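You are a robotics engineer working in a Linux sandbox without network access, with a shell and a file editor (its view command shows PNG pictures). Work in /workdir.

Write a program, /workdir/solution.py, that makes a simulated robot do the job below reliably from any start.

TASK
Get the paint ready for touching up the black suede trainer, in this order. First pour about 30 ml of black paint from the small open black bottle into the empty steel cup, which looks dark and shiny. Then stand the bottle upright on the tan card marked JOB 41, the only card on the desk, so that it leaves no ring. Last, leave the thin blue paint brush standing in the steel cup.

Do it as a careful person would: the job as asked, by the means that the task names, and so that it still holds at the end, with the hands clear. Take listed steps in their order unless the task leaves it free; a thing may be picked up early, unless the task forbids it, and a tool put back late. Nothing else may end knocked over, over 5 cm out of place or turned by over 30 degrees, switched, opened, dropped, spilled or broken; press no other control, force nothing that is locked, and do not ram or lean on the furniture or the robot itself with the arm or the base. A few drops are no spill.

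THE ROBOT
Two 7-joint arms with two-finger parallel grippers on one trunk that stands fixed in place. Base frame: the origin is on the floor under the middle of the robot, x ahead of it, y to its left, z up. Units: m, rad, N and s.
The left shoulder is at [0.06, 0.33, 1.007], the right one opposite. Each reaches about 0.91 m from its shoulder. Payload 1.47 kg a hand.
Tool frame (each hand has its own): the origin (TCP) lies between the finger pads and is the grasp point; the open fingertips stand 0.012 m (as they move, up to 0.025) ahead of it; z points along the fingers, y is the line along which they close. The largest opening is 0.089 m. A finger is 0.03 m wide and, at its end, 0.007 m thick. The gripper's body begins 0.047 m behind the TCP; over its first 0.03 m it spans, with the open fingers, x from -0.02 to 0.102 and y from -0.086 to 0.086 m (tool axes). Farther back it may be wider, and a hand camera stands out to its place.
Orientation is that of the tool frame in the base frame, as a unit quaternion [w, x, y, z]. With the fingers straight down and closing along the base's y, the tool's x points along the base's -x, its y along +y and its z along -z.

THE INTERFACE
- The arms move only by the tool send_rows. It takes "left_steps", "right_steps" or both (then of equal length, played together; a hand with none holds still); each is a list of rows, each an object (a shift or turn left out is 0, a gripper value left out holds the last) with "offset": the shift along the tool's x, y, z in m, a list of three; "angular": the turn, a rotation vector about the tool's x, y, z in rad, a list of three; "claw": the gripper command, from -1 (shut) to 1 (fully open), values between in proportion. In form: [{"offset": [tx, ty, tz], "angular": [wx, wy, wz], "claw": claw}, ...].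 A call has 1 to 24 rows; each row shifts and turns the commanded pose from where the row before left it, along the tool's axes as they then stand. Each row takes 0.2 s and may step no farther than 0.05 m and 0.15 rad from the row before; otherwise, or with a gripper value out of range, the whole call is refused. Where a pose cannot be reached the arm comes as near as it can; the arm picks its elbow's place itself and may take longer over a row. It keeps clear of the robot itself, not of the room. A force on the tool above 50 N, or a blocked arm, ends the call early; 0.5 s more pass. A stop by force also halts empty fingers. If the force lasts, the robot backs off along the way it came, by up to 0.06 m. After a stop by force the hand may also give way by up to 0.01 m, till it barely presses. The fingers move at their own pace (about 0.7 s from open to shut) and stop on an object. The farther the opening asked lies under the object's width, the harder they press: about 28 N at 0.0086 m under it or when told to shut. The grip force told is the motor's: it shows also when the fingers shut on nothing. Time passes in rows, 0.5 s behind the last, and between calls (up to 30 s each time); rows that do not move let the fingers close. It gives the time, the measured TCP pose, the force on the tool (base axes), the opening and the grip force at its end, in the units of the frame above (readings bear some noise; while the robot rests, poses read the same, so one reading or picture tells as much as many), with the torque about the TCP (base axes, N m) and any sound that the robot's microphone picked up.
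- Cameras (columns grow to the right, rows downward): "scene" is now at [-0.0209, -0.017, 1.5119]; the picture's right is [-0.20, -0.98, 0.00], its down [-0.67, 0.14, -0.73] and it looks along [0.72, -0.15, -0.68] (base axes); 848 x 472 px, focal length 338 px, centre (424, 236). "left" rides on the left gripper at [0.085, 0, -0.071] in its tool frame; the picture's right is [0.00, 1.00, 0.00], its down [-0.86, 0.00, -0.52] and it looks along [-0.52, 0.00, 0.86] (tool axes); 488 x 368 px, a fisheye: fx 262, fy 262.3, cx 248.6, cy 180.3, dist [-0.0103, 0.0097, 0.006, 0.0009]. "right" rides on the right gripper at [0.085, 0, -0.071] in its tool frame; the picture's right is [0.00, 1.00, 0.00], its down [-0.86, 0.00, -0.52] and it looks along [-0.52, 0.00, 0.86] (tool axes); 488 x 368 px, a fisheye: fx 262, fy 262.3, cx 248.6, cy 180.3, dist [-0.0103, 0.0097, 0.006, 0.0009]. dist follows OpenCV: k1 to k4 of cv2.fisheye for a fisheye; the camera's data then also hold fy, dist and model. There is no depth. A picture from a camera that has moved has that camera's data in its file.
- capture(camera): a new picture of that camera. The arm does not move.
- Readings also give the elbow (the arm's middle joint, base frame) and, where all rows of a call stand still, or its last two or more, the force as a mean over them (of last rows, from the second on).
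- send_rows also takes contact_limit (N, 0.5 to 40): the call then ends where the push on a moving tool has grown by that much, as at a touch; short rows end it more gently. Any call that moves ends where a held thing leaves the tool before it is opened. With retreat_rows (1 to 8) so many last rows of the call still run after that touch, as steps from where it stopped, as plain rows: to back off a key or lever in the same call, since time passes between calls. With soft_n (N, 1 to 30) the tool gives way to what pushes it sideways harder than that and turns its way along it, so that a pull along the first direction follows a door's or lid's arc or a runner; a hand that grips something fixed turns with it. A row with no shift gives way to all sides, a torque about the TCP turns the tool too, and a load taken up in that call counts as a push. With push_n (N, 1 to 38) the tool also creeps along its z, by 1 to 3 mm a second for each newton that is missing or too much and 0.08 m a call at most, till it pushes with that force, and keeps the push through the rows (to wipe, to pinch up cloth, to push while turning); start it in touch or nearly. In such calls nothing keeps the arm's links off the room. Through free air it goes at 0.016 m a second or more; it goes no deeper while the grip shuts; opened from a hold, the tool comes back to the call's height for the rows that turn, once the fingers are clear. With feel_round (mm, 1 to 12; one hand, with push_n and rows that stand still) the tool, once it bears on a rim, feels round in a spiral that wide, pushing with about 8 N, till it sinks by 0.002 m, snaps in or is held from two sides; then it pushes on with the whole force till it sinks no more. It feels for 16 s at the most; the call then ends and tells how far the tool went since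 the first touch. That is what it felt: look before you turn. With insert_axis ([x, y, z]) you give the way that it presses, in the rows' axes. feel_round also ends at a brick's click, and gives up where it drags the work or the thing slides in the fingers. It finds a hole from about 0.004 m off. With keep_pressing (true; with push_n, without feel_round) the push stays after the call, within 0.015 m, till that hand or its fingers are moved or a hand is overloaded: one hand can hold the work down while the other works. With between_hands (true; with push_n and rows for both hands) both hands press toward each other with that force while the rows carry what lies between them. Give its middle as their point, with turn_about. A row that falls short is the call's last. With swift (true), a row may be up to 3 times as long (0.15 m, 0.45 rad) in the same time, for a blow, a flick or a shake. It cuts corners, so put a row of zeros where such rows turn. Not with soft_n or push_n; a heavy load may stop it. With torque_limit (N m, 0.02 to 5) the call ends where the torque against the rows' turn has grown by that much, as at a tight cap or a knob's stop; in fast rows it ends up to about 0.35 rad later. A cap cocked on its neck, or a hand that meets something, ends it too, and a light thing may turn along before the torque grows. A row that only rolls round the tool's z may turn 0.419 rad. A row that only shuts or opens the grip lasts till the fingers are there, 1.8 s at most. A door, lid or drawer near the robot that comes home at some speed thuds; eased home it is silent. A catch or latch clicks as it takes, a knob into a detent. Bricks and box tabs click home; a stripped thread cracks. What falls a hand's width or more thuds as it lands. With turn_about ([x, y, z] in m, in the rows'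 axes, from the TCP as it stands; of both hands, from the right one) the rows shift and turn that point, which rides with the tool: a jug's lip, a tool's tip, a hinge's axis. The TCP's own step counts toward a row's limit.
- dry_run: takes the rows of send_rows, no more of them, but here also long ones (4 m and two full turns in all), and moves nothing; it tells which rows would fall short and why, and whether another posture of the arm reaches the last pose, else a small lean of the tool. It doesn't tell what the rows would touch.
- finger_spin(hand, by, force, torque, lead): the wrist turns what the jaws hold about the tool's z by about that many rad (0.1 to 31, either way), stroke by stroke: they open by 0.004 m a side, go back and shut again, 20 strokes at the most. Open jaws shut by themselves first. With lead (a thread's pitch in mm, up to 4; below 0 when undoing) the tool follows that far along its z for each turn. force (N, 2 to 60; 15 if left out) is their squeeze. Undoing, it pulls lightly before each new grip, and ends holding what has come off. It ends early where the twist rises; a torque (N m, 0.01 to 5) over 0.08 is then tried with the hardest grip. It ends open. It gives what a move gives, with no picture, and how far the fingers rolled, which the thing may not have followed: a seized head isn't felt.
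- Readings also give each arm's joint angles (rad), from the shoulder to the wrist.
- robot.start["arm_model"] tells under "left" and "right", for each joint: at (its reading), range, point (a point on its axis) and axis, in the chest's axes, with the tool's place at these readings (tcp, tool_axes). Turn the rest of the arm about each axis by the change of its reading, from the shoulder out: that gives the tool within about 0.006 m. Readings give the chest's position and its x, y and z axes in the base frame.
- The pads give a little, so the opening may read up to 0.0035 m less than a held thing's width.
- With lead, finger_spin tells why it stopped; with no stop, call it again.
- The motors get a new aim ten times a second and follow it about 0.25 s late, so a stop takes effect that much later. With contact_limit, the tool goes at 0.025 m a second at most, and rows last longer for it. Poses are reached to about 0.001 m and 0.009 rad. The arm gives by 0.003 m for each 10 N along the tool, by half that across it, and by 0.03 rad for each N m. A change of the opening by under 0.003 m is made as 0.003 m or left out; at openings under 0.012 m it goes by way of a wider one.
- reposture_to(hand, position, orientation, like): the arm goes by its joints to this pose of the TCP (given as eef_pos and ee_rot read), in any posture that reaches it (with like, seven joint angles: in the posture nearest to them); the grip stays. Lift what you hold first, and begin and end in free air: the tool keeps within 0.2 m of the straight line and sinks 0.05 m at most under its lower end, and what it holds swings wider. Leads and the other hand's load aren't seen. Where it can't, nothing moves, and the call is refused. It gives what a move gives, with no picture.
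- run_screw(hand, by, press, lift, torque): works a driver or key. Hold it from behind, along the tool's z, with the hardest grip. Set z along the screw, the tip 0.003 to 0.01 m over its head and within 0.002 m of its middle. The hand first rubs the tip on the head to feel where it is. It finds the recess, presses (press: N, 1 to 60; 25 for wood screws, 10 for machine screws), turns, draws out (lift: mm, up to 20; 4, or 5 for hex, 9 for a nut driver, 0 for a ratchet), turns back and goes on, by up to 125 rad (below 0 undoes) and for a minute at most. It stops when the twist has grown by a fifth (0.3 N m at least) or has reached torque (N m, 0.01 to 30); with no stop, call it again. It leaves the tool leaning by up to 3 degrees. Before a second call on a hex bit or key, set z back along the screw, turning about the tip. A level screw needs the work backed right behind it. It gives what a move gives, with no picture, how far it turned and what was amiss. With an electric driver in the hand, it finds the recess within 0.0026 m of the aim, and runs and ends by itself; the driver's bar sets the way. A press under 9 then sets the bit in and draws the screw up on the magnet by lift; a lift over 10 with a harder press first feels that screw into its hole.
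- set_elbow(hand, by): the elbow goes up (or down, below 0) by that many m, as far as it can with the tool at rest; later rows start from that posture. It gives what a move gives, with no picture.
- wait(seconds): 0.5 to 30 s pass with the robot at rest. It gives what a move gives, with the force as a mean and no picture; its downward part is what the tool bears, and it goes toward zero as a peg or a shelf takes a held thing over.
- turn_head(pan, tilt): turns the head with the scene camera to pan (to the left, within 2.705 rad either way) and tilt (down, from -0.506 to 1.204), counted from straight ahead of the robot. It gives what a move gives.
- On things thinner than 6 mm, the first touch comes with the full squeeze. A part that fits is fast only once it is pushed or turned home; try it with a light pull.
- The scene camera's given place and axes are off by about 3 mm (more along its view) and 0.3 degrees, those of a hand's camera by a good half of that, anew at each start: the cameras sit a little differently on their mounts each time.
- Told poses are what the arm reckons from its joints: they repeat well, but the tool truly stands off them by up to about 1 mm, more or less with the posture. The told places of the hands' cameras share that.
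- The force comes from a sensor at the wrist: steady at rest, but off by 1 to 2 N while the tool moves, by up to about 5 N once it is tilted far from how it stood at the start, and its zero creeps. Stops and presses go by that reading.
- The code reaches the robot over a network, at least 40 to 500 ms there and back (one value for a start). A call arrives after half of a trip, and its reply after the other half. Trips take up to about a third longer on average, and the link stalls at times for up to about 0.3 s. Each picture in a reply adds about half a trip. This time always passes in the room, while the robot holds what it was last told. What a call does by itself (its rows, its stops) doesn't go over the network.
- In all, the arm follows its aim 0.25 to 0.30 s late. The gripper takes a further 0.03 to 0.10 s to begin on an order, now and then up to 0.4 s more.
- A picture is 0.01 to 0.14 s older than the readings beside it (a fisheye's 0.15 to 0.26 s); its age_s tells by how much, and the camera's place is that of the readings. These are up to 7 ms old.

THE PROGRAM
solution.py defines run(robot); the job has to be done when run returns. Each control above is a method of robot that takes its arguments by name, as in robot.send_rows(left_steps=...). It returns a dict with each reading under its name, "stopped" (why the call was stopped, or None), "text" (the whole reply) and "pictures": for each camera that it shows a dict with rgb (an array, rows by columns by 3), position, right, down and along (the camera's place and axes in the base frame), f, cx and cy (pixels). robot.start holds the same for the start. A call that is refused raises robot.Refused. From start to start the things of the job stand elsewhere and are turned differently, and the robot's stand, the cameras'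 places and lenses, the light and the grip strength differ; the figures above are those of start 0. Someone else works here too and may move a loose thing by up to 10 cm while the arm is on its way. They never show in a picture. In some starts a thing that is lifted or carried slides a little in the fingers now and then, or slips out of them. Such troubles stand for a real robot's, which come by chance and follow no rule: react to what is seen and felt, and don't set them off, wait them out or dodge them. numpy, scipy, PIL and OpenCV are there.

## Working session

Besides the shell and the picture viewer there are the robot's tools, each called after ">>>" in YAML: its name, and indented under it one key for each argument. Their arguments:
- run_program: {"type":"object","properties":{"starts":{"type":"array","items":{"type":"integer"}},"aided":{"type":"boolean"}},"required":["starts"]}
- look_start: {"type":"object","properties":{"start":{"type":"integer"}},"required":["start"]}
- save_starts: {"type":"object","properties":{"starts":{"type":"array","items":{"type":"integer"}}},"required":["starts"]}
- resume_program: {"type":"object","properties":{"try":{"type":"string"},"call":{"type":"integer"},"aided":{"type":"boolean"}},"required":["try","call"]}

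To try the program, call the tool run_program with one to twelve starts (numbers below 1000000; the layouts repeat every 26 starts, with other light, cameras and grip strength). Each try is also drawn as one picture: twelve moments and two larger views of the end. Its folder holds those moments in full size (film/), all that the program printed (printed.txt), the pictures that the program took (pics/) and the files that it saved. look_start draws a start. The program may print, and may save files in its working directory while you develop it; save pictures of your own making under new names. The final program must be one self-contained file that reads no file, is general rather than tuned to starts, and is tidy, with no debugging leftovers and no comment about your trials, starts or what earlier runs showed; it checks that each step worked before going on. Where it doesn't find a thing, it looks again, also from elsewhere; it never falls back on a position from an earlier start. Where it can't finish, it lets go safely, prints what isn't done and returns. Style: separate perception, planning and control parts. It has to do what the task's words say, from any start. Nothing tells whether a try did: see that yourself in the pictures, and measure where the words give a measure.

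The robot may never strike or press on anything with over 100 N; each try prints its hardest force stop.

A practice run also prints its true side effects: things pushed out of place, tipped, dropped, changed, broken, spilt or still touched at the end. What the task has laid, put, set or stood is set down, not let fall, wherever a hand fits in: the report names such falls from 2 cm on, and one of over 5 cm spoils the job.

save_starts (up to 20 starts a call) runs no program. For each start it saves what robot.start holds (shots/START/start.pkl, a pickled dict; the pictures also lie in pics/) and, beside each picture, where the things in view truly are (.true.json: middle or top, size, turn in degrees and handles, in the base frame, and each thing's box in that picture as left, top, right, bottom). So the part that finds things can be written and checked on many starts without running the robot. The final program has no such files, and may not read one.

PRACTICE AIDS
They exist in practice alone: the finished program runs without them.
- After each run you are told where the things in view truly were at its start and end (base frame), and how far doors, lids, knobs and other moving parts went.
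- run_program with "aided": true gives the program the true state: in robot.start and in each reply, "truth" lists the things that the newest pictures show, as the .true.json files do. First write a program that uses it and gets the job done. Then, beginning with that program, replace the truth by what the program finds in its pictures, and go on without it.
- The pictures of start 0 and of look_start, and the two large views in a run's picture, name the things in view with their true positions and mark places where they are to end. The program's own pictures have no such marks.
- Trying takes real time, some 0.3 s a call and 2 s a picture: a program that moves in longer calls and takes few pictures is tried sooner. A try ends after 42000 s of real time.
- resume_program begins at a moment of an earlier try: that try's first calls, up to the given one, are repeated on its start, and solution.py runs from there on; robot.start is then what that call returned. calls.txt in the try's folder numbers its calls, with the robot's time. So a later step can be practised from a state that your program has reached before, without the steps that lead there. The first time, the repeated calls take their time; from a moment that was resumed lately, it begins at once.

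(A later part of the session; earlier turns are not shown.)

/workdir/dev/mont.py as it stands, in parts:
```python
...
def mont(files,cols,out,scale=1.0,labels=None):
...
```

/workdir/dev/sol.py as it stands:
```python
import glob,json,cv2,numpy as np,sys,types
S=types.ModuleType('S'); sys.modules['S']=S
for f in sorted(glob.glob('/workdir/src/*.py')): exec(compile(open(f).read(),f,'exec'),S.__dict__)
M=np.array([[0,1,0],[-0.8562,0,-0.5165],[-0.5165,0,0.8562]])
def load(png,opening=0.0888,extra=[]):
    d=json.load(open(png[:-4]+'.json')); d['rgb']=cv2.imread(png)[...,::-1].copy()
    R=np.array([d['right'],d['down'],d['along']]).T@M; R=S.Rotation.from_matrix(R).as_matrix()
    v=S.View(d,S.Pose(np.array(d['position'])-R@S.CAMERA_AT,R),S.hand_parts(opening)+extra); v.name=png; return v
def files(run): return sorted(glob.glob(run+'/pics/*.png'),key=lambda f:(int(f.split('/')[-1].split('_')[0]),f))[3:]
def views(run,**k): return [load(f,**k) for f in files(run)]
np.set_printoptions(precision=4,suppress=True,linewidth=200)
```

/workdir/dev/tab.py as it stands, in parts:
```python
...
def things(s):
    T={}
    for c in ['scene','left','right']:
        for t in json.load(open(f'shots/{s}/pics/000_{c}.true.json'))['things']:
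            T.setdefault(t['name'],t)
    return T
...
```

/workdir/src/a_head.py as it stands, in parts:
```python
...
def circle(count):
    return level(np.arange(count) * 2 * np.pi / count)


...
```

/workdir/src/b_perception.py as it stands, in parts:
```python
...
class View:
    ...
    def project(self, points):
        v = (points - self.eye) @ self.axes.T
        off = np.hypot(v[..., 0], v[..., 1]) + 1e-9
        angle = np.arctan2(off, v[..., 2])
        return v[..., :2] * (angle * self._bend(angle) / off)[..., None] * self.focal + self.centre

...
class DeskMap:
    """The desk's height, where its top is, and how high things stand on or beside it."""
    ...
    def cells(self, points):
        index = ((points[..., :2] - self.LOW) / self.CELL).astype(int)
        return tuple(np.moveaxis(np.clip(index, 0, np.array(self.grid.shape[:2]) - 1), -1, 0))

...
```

View /workdir/dev/m.png

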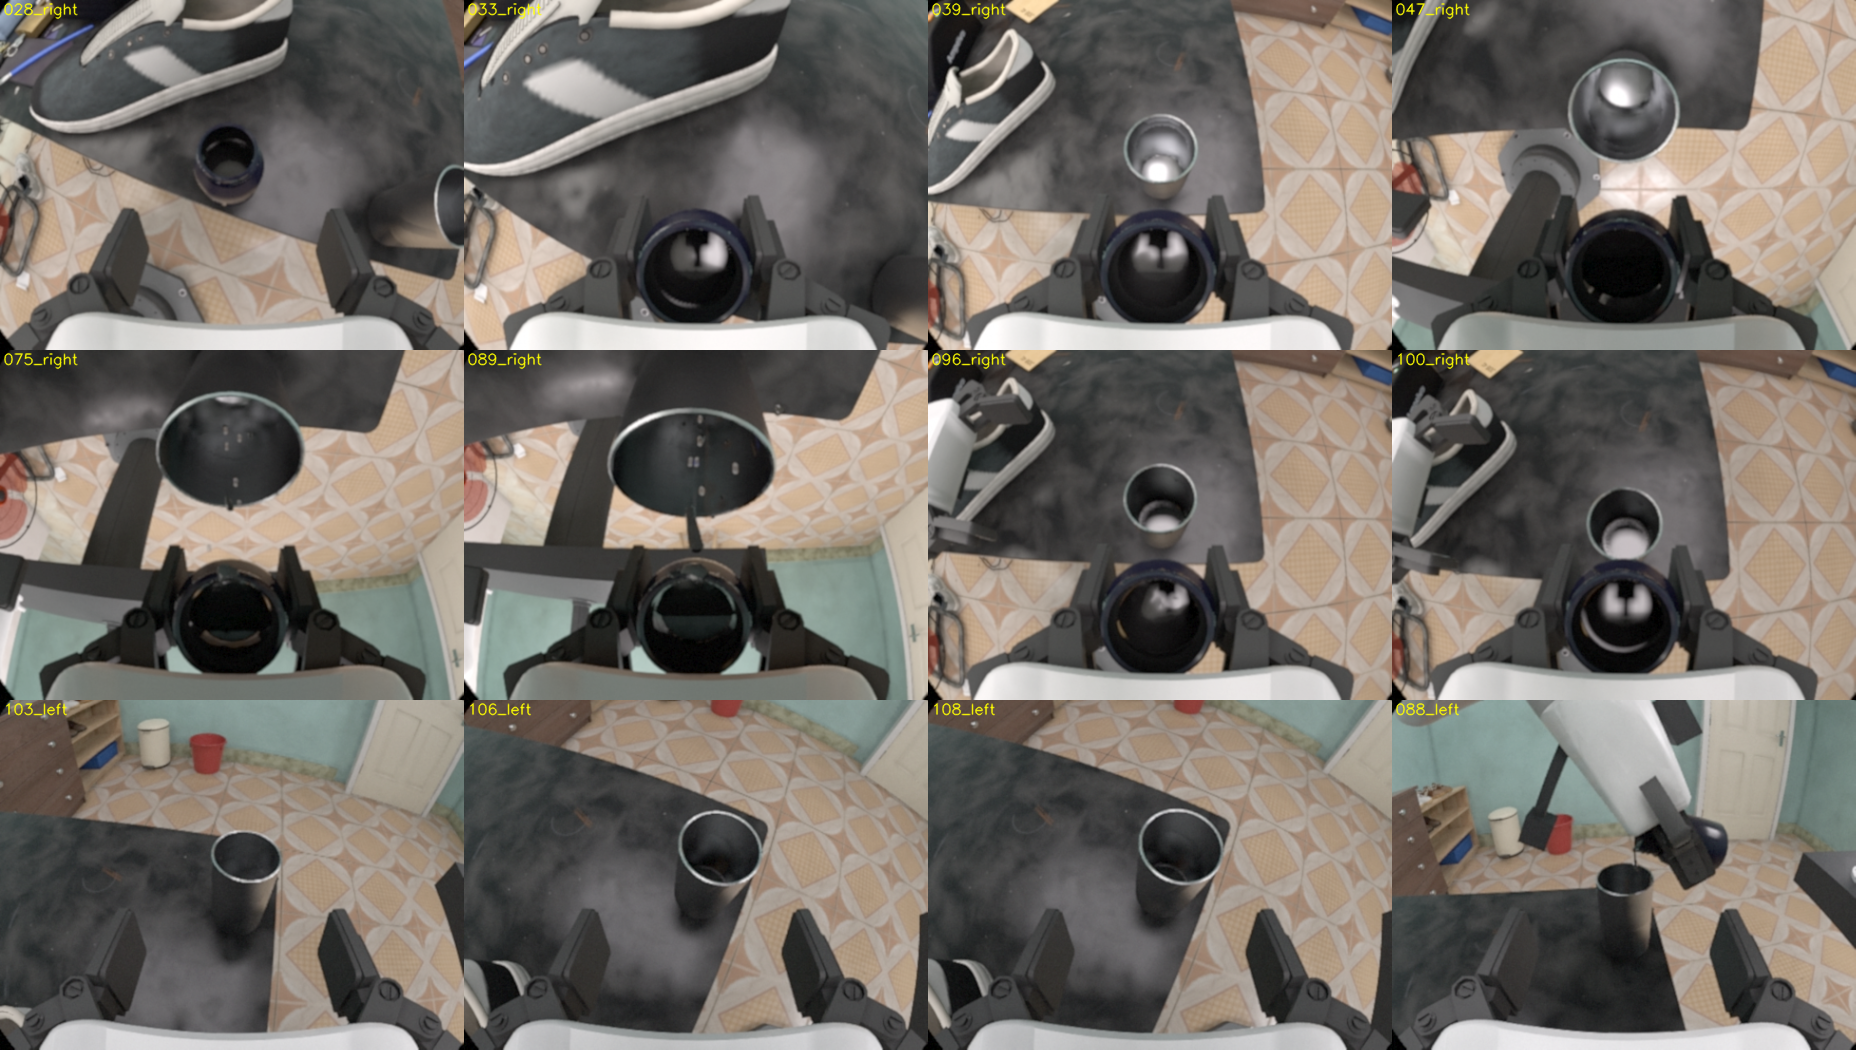

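```bash
cd /workdir && python3 - <<'E'
import sys,pickle; sys.path.insert(0,'dev')
from sol import *; from tab import things; from mont import mont
p=pickle.load(open('runs/006_start7/p76r.pkl','rb')); print(p['text'][:900])
st=pickle.load(open('shots/0/start.pkl','rb')); m=st['arm_model']['right']; print({k:np.round(v,3).tolist() if k!='note' else v for k,v in m.items()})
ims=[]
for s in [13, 15, 23, 20, 17, 22]:
    D=S.DeskMap.__new__(S.DeskMap); D.__dict__=pickle.load(open(f'dev/desk{s}.pkl','rb')); T=things(s)
    im=cv2.applyColorMap(np.clip(D.height*1400,0,255).astype(np.uint8),cv2.COLORMAP_TURBO); im[~D.seen]=0
    im[D.top&~D.seen]=(90,90,90)
    for n in ['black paint bottle','steel cup','job board']:
        i,j=D.cells(np.array(T[n]['centre'])); cv2.circle(im,(int(j),int(i)),8,(255,255,255),1)
    ims.append(cv2.resize(im[::-1,::-1],None,fx=2,fy=2,interpolation=0))
mont(ims,3,'dev/m.png',1)
E
```

```text
takenTraceback (most recent call last):
  File "<stdin>", line 4, in <module>
    return _wrapfunc(a, 'round', decimals=decimals, out=out)
    return _wrapit(obj, method, *args, **kwds)
    result = getattr(arr, method)(*args, **kwds)
numpy._core._exceptions._UFuncOutputCastingError: Cannot cast ufunc 'multiply' output from dtype('float64') to dtype('bool') with casting rule 'same_kind'
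```

View /workdir/dev/m.png

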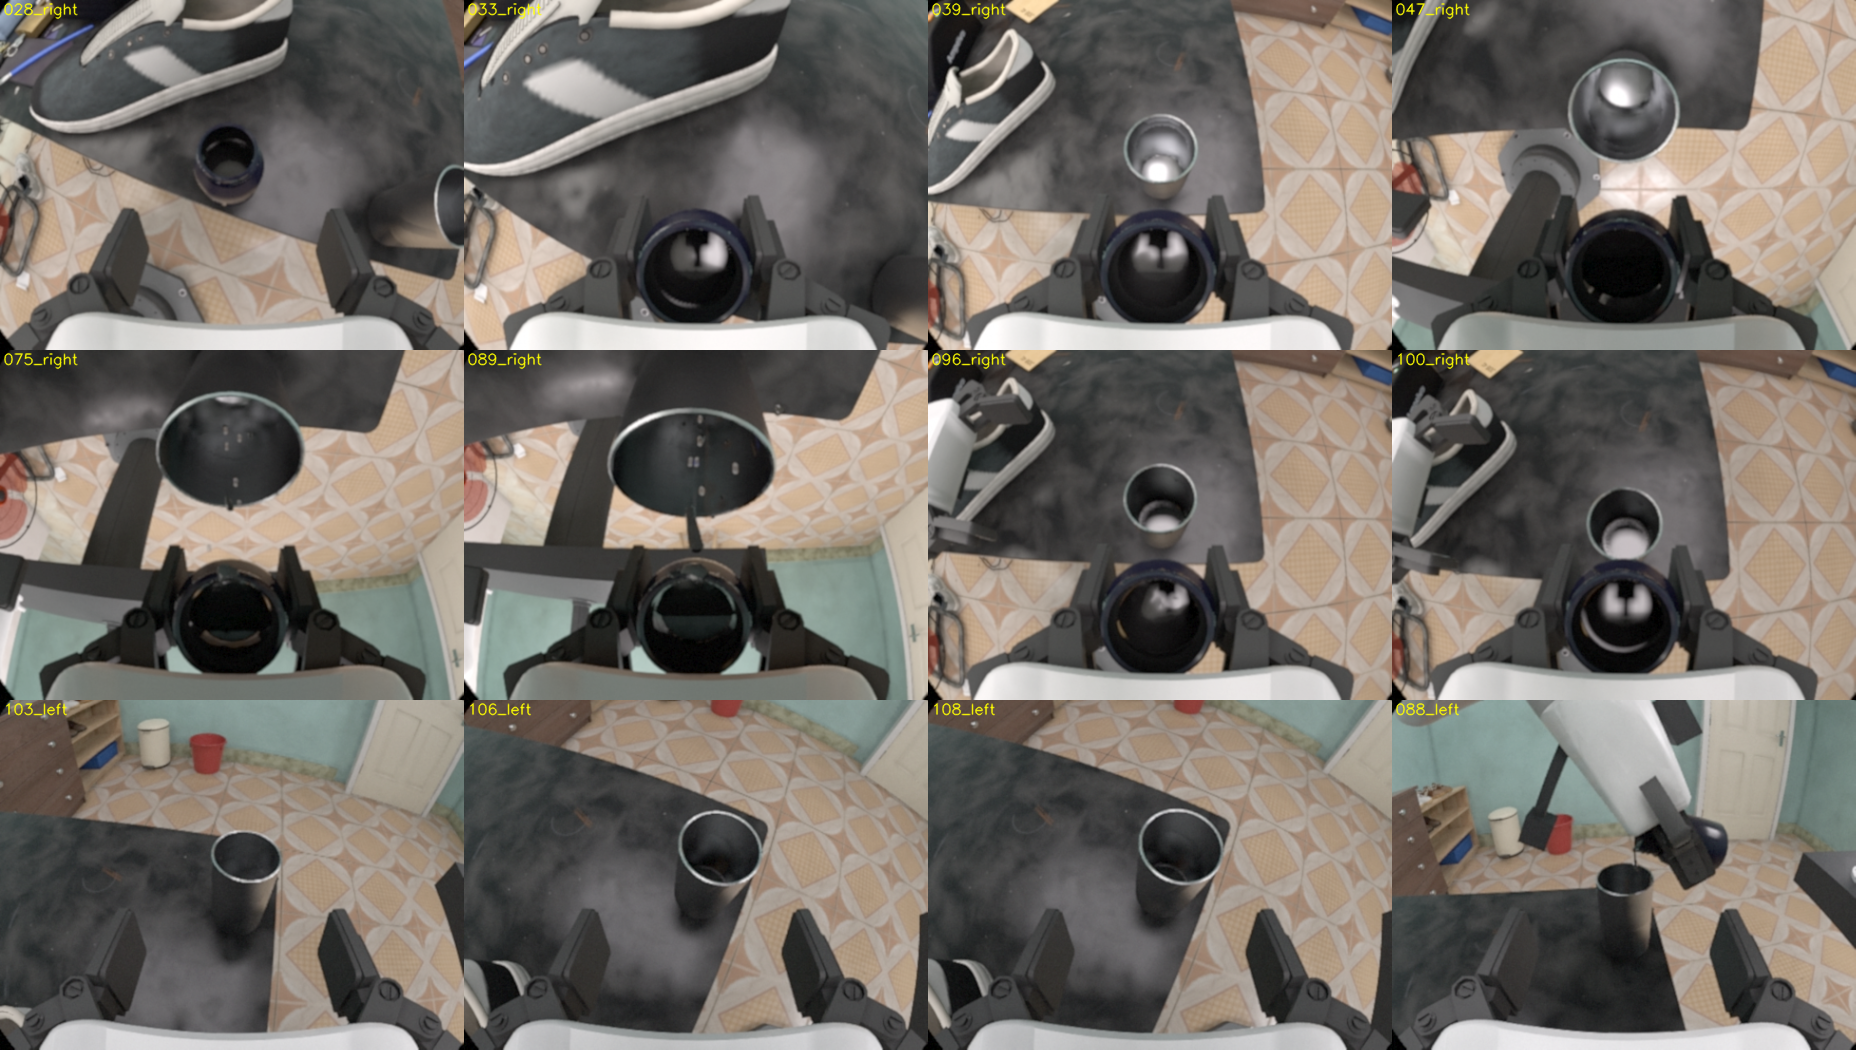

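```bash
cd /workdir && python3 - <<'E'
import sys,pickle; sys.path.insert(0,'dev')
from sol import *; from tab import things; from mont import mont
st=pickle.load(open('shots/0/start.pkl','rb')); m=st['arm_model']['right']; print({k:v for k,v in m.items() if k in('range',)}, list(m)); P=np.array(m['point']); print(np.linalg.norm(P[3]-P[1]),np.linalg.norm(P[4]-P[3]),np.linalg.norm(np.array(m['tcp'])-P[4]),P[0])
ims=[]
for s in [13, 15, 23, 20, 17, 22]:
    D=S.DeskMap.__new__(S.DeskMap); D.__dict__=pickle.load(open(f'dev/desk{s}.pkl','rb')); T=things(s)
    im=cv2.applyColorMap(np.clip(D.height*1400,0,255).astype(np.uint8),cv2.COLORMAP_TURBO); im[~D.seen]=0
    im[D.top&~D.seen]=(90,90,90)
    for n in ['black paint bottle','steel cup','job board']:
        i,j=D.cells(np.array(T[n]['centre'])); cv2.circle(im,(int(j),int(i)),8,(255,255,255),1)
    ims.append(cv2.resize(im[::-1,::-1],None,fx=1.6,fy=1.6,interpolation=0))
mont(ims,3,'dev/m.png',1)
E
```

```text
{'range': [[-3.05433, 3.05433], [-2.02458, 2.05949], [-3.05433, 3.05433], [-0.05236, 3.15905], [-3.05433, 3.05433], [-1.65806, 3.10669], [-3.05433, 3.05433]]} ['at', 'range', 'point', 'axis', 'slides', 'tcp', 'tool_axes']
0.29768590829933483 0.3511085302296143 0.2581804601436755 [ 0.06 -0.33  0.  ]
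```

View /workdir/dev/m.png

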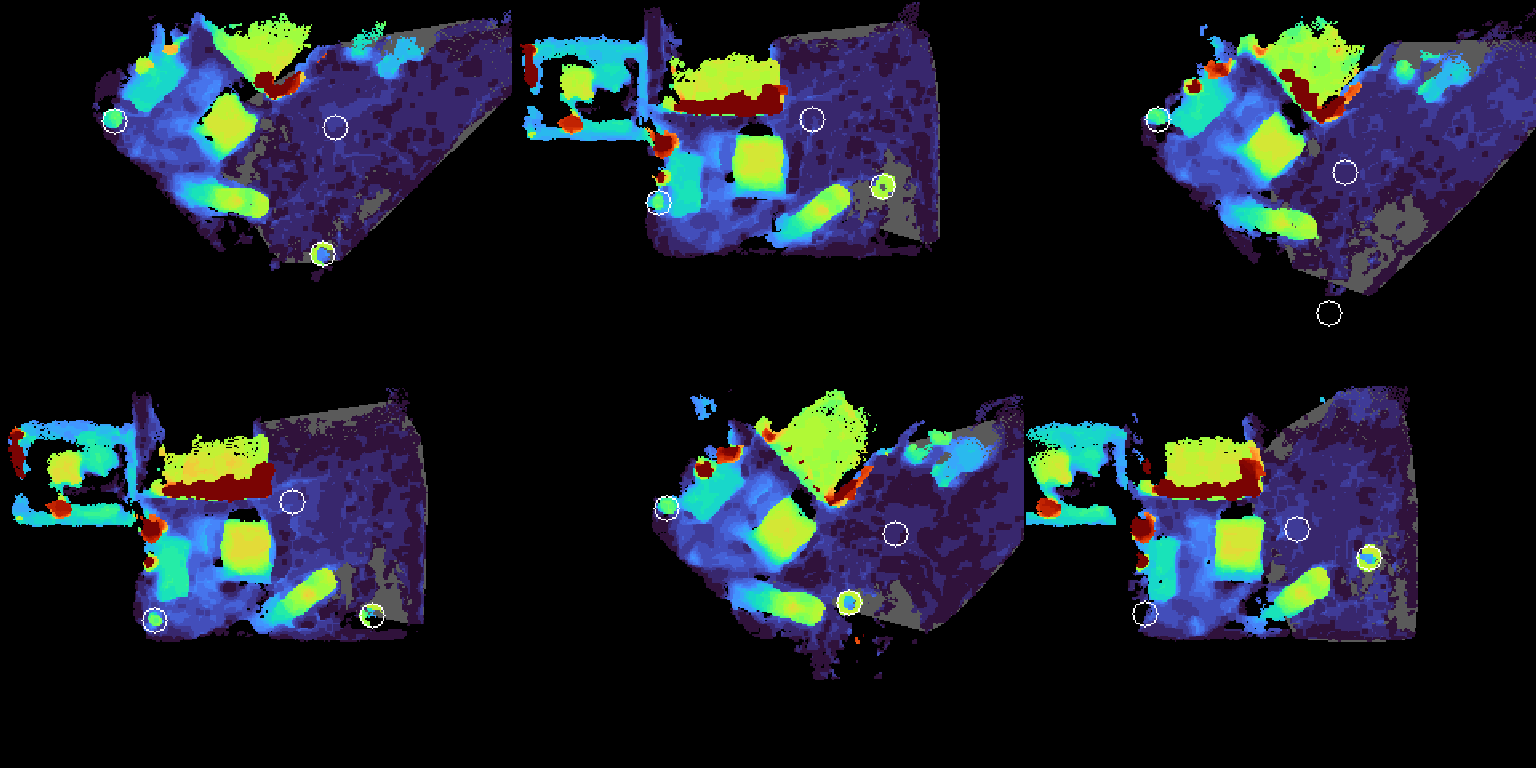

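```bash
cd /workdir && python3 - <<'E'
import sys,pickle; sys.path.insert(0,'dev')
from sol import *; from tab import things; from mont import mont
ims=[]
for s in [22,15]:
    V=views(f'runs/008_start{s}')[:16]; T=things(s)
    for v in [V[0],V[2],V[4],V[8]]:
        im=(255*(v.rgb[...,::-1]/255)**0.7).astype(np.uint8).copy(); p=v.project(np.array(T['black paint bottle']['centre'])+[0,0,0.037]); cv2.circle(im,(int(p[0]),int(p[1])),22,(0,255,0),1); ims.append(im)
mont(ims,4,'dev/m.png',0.95)
E
```

```text
(no output)
```

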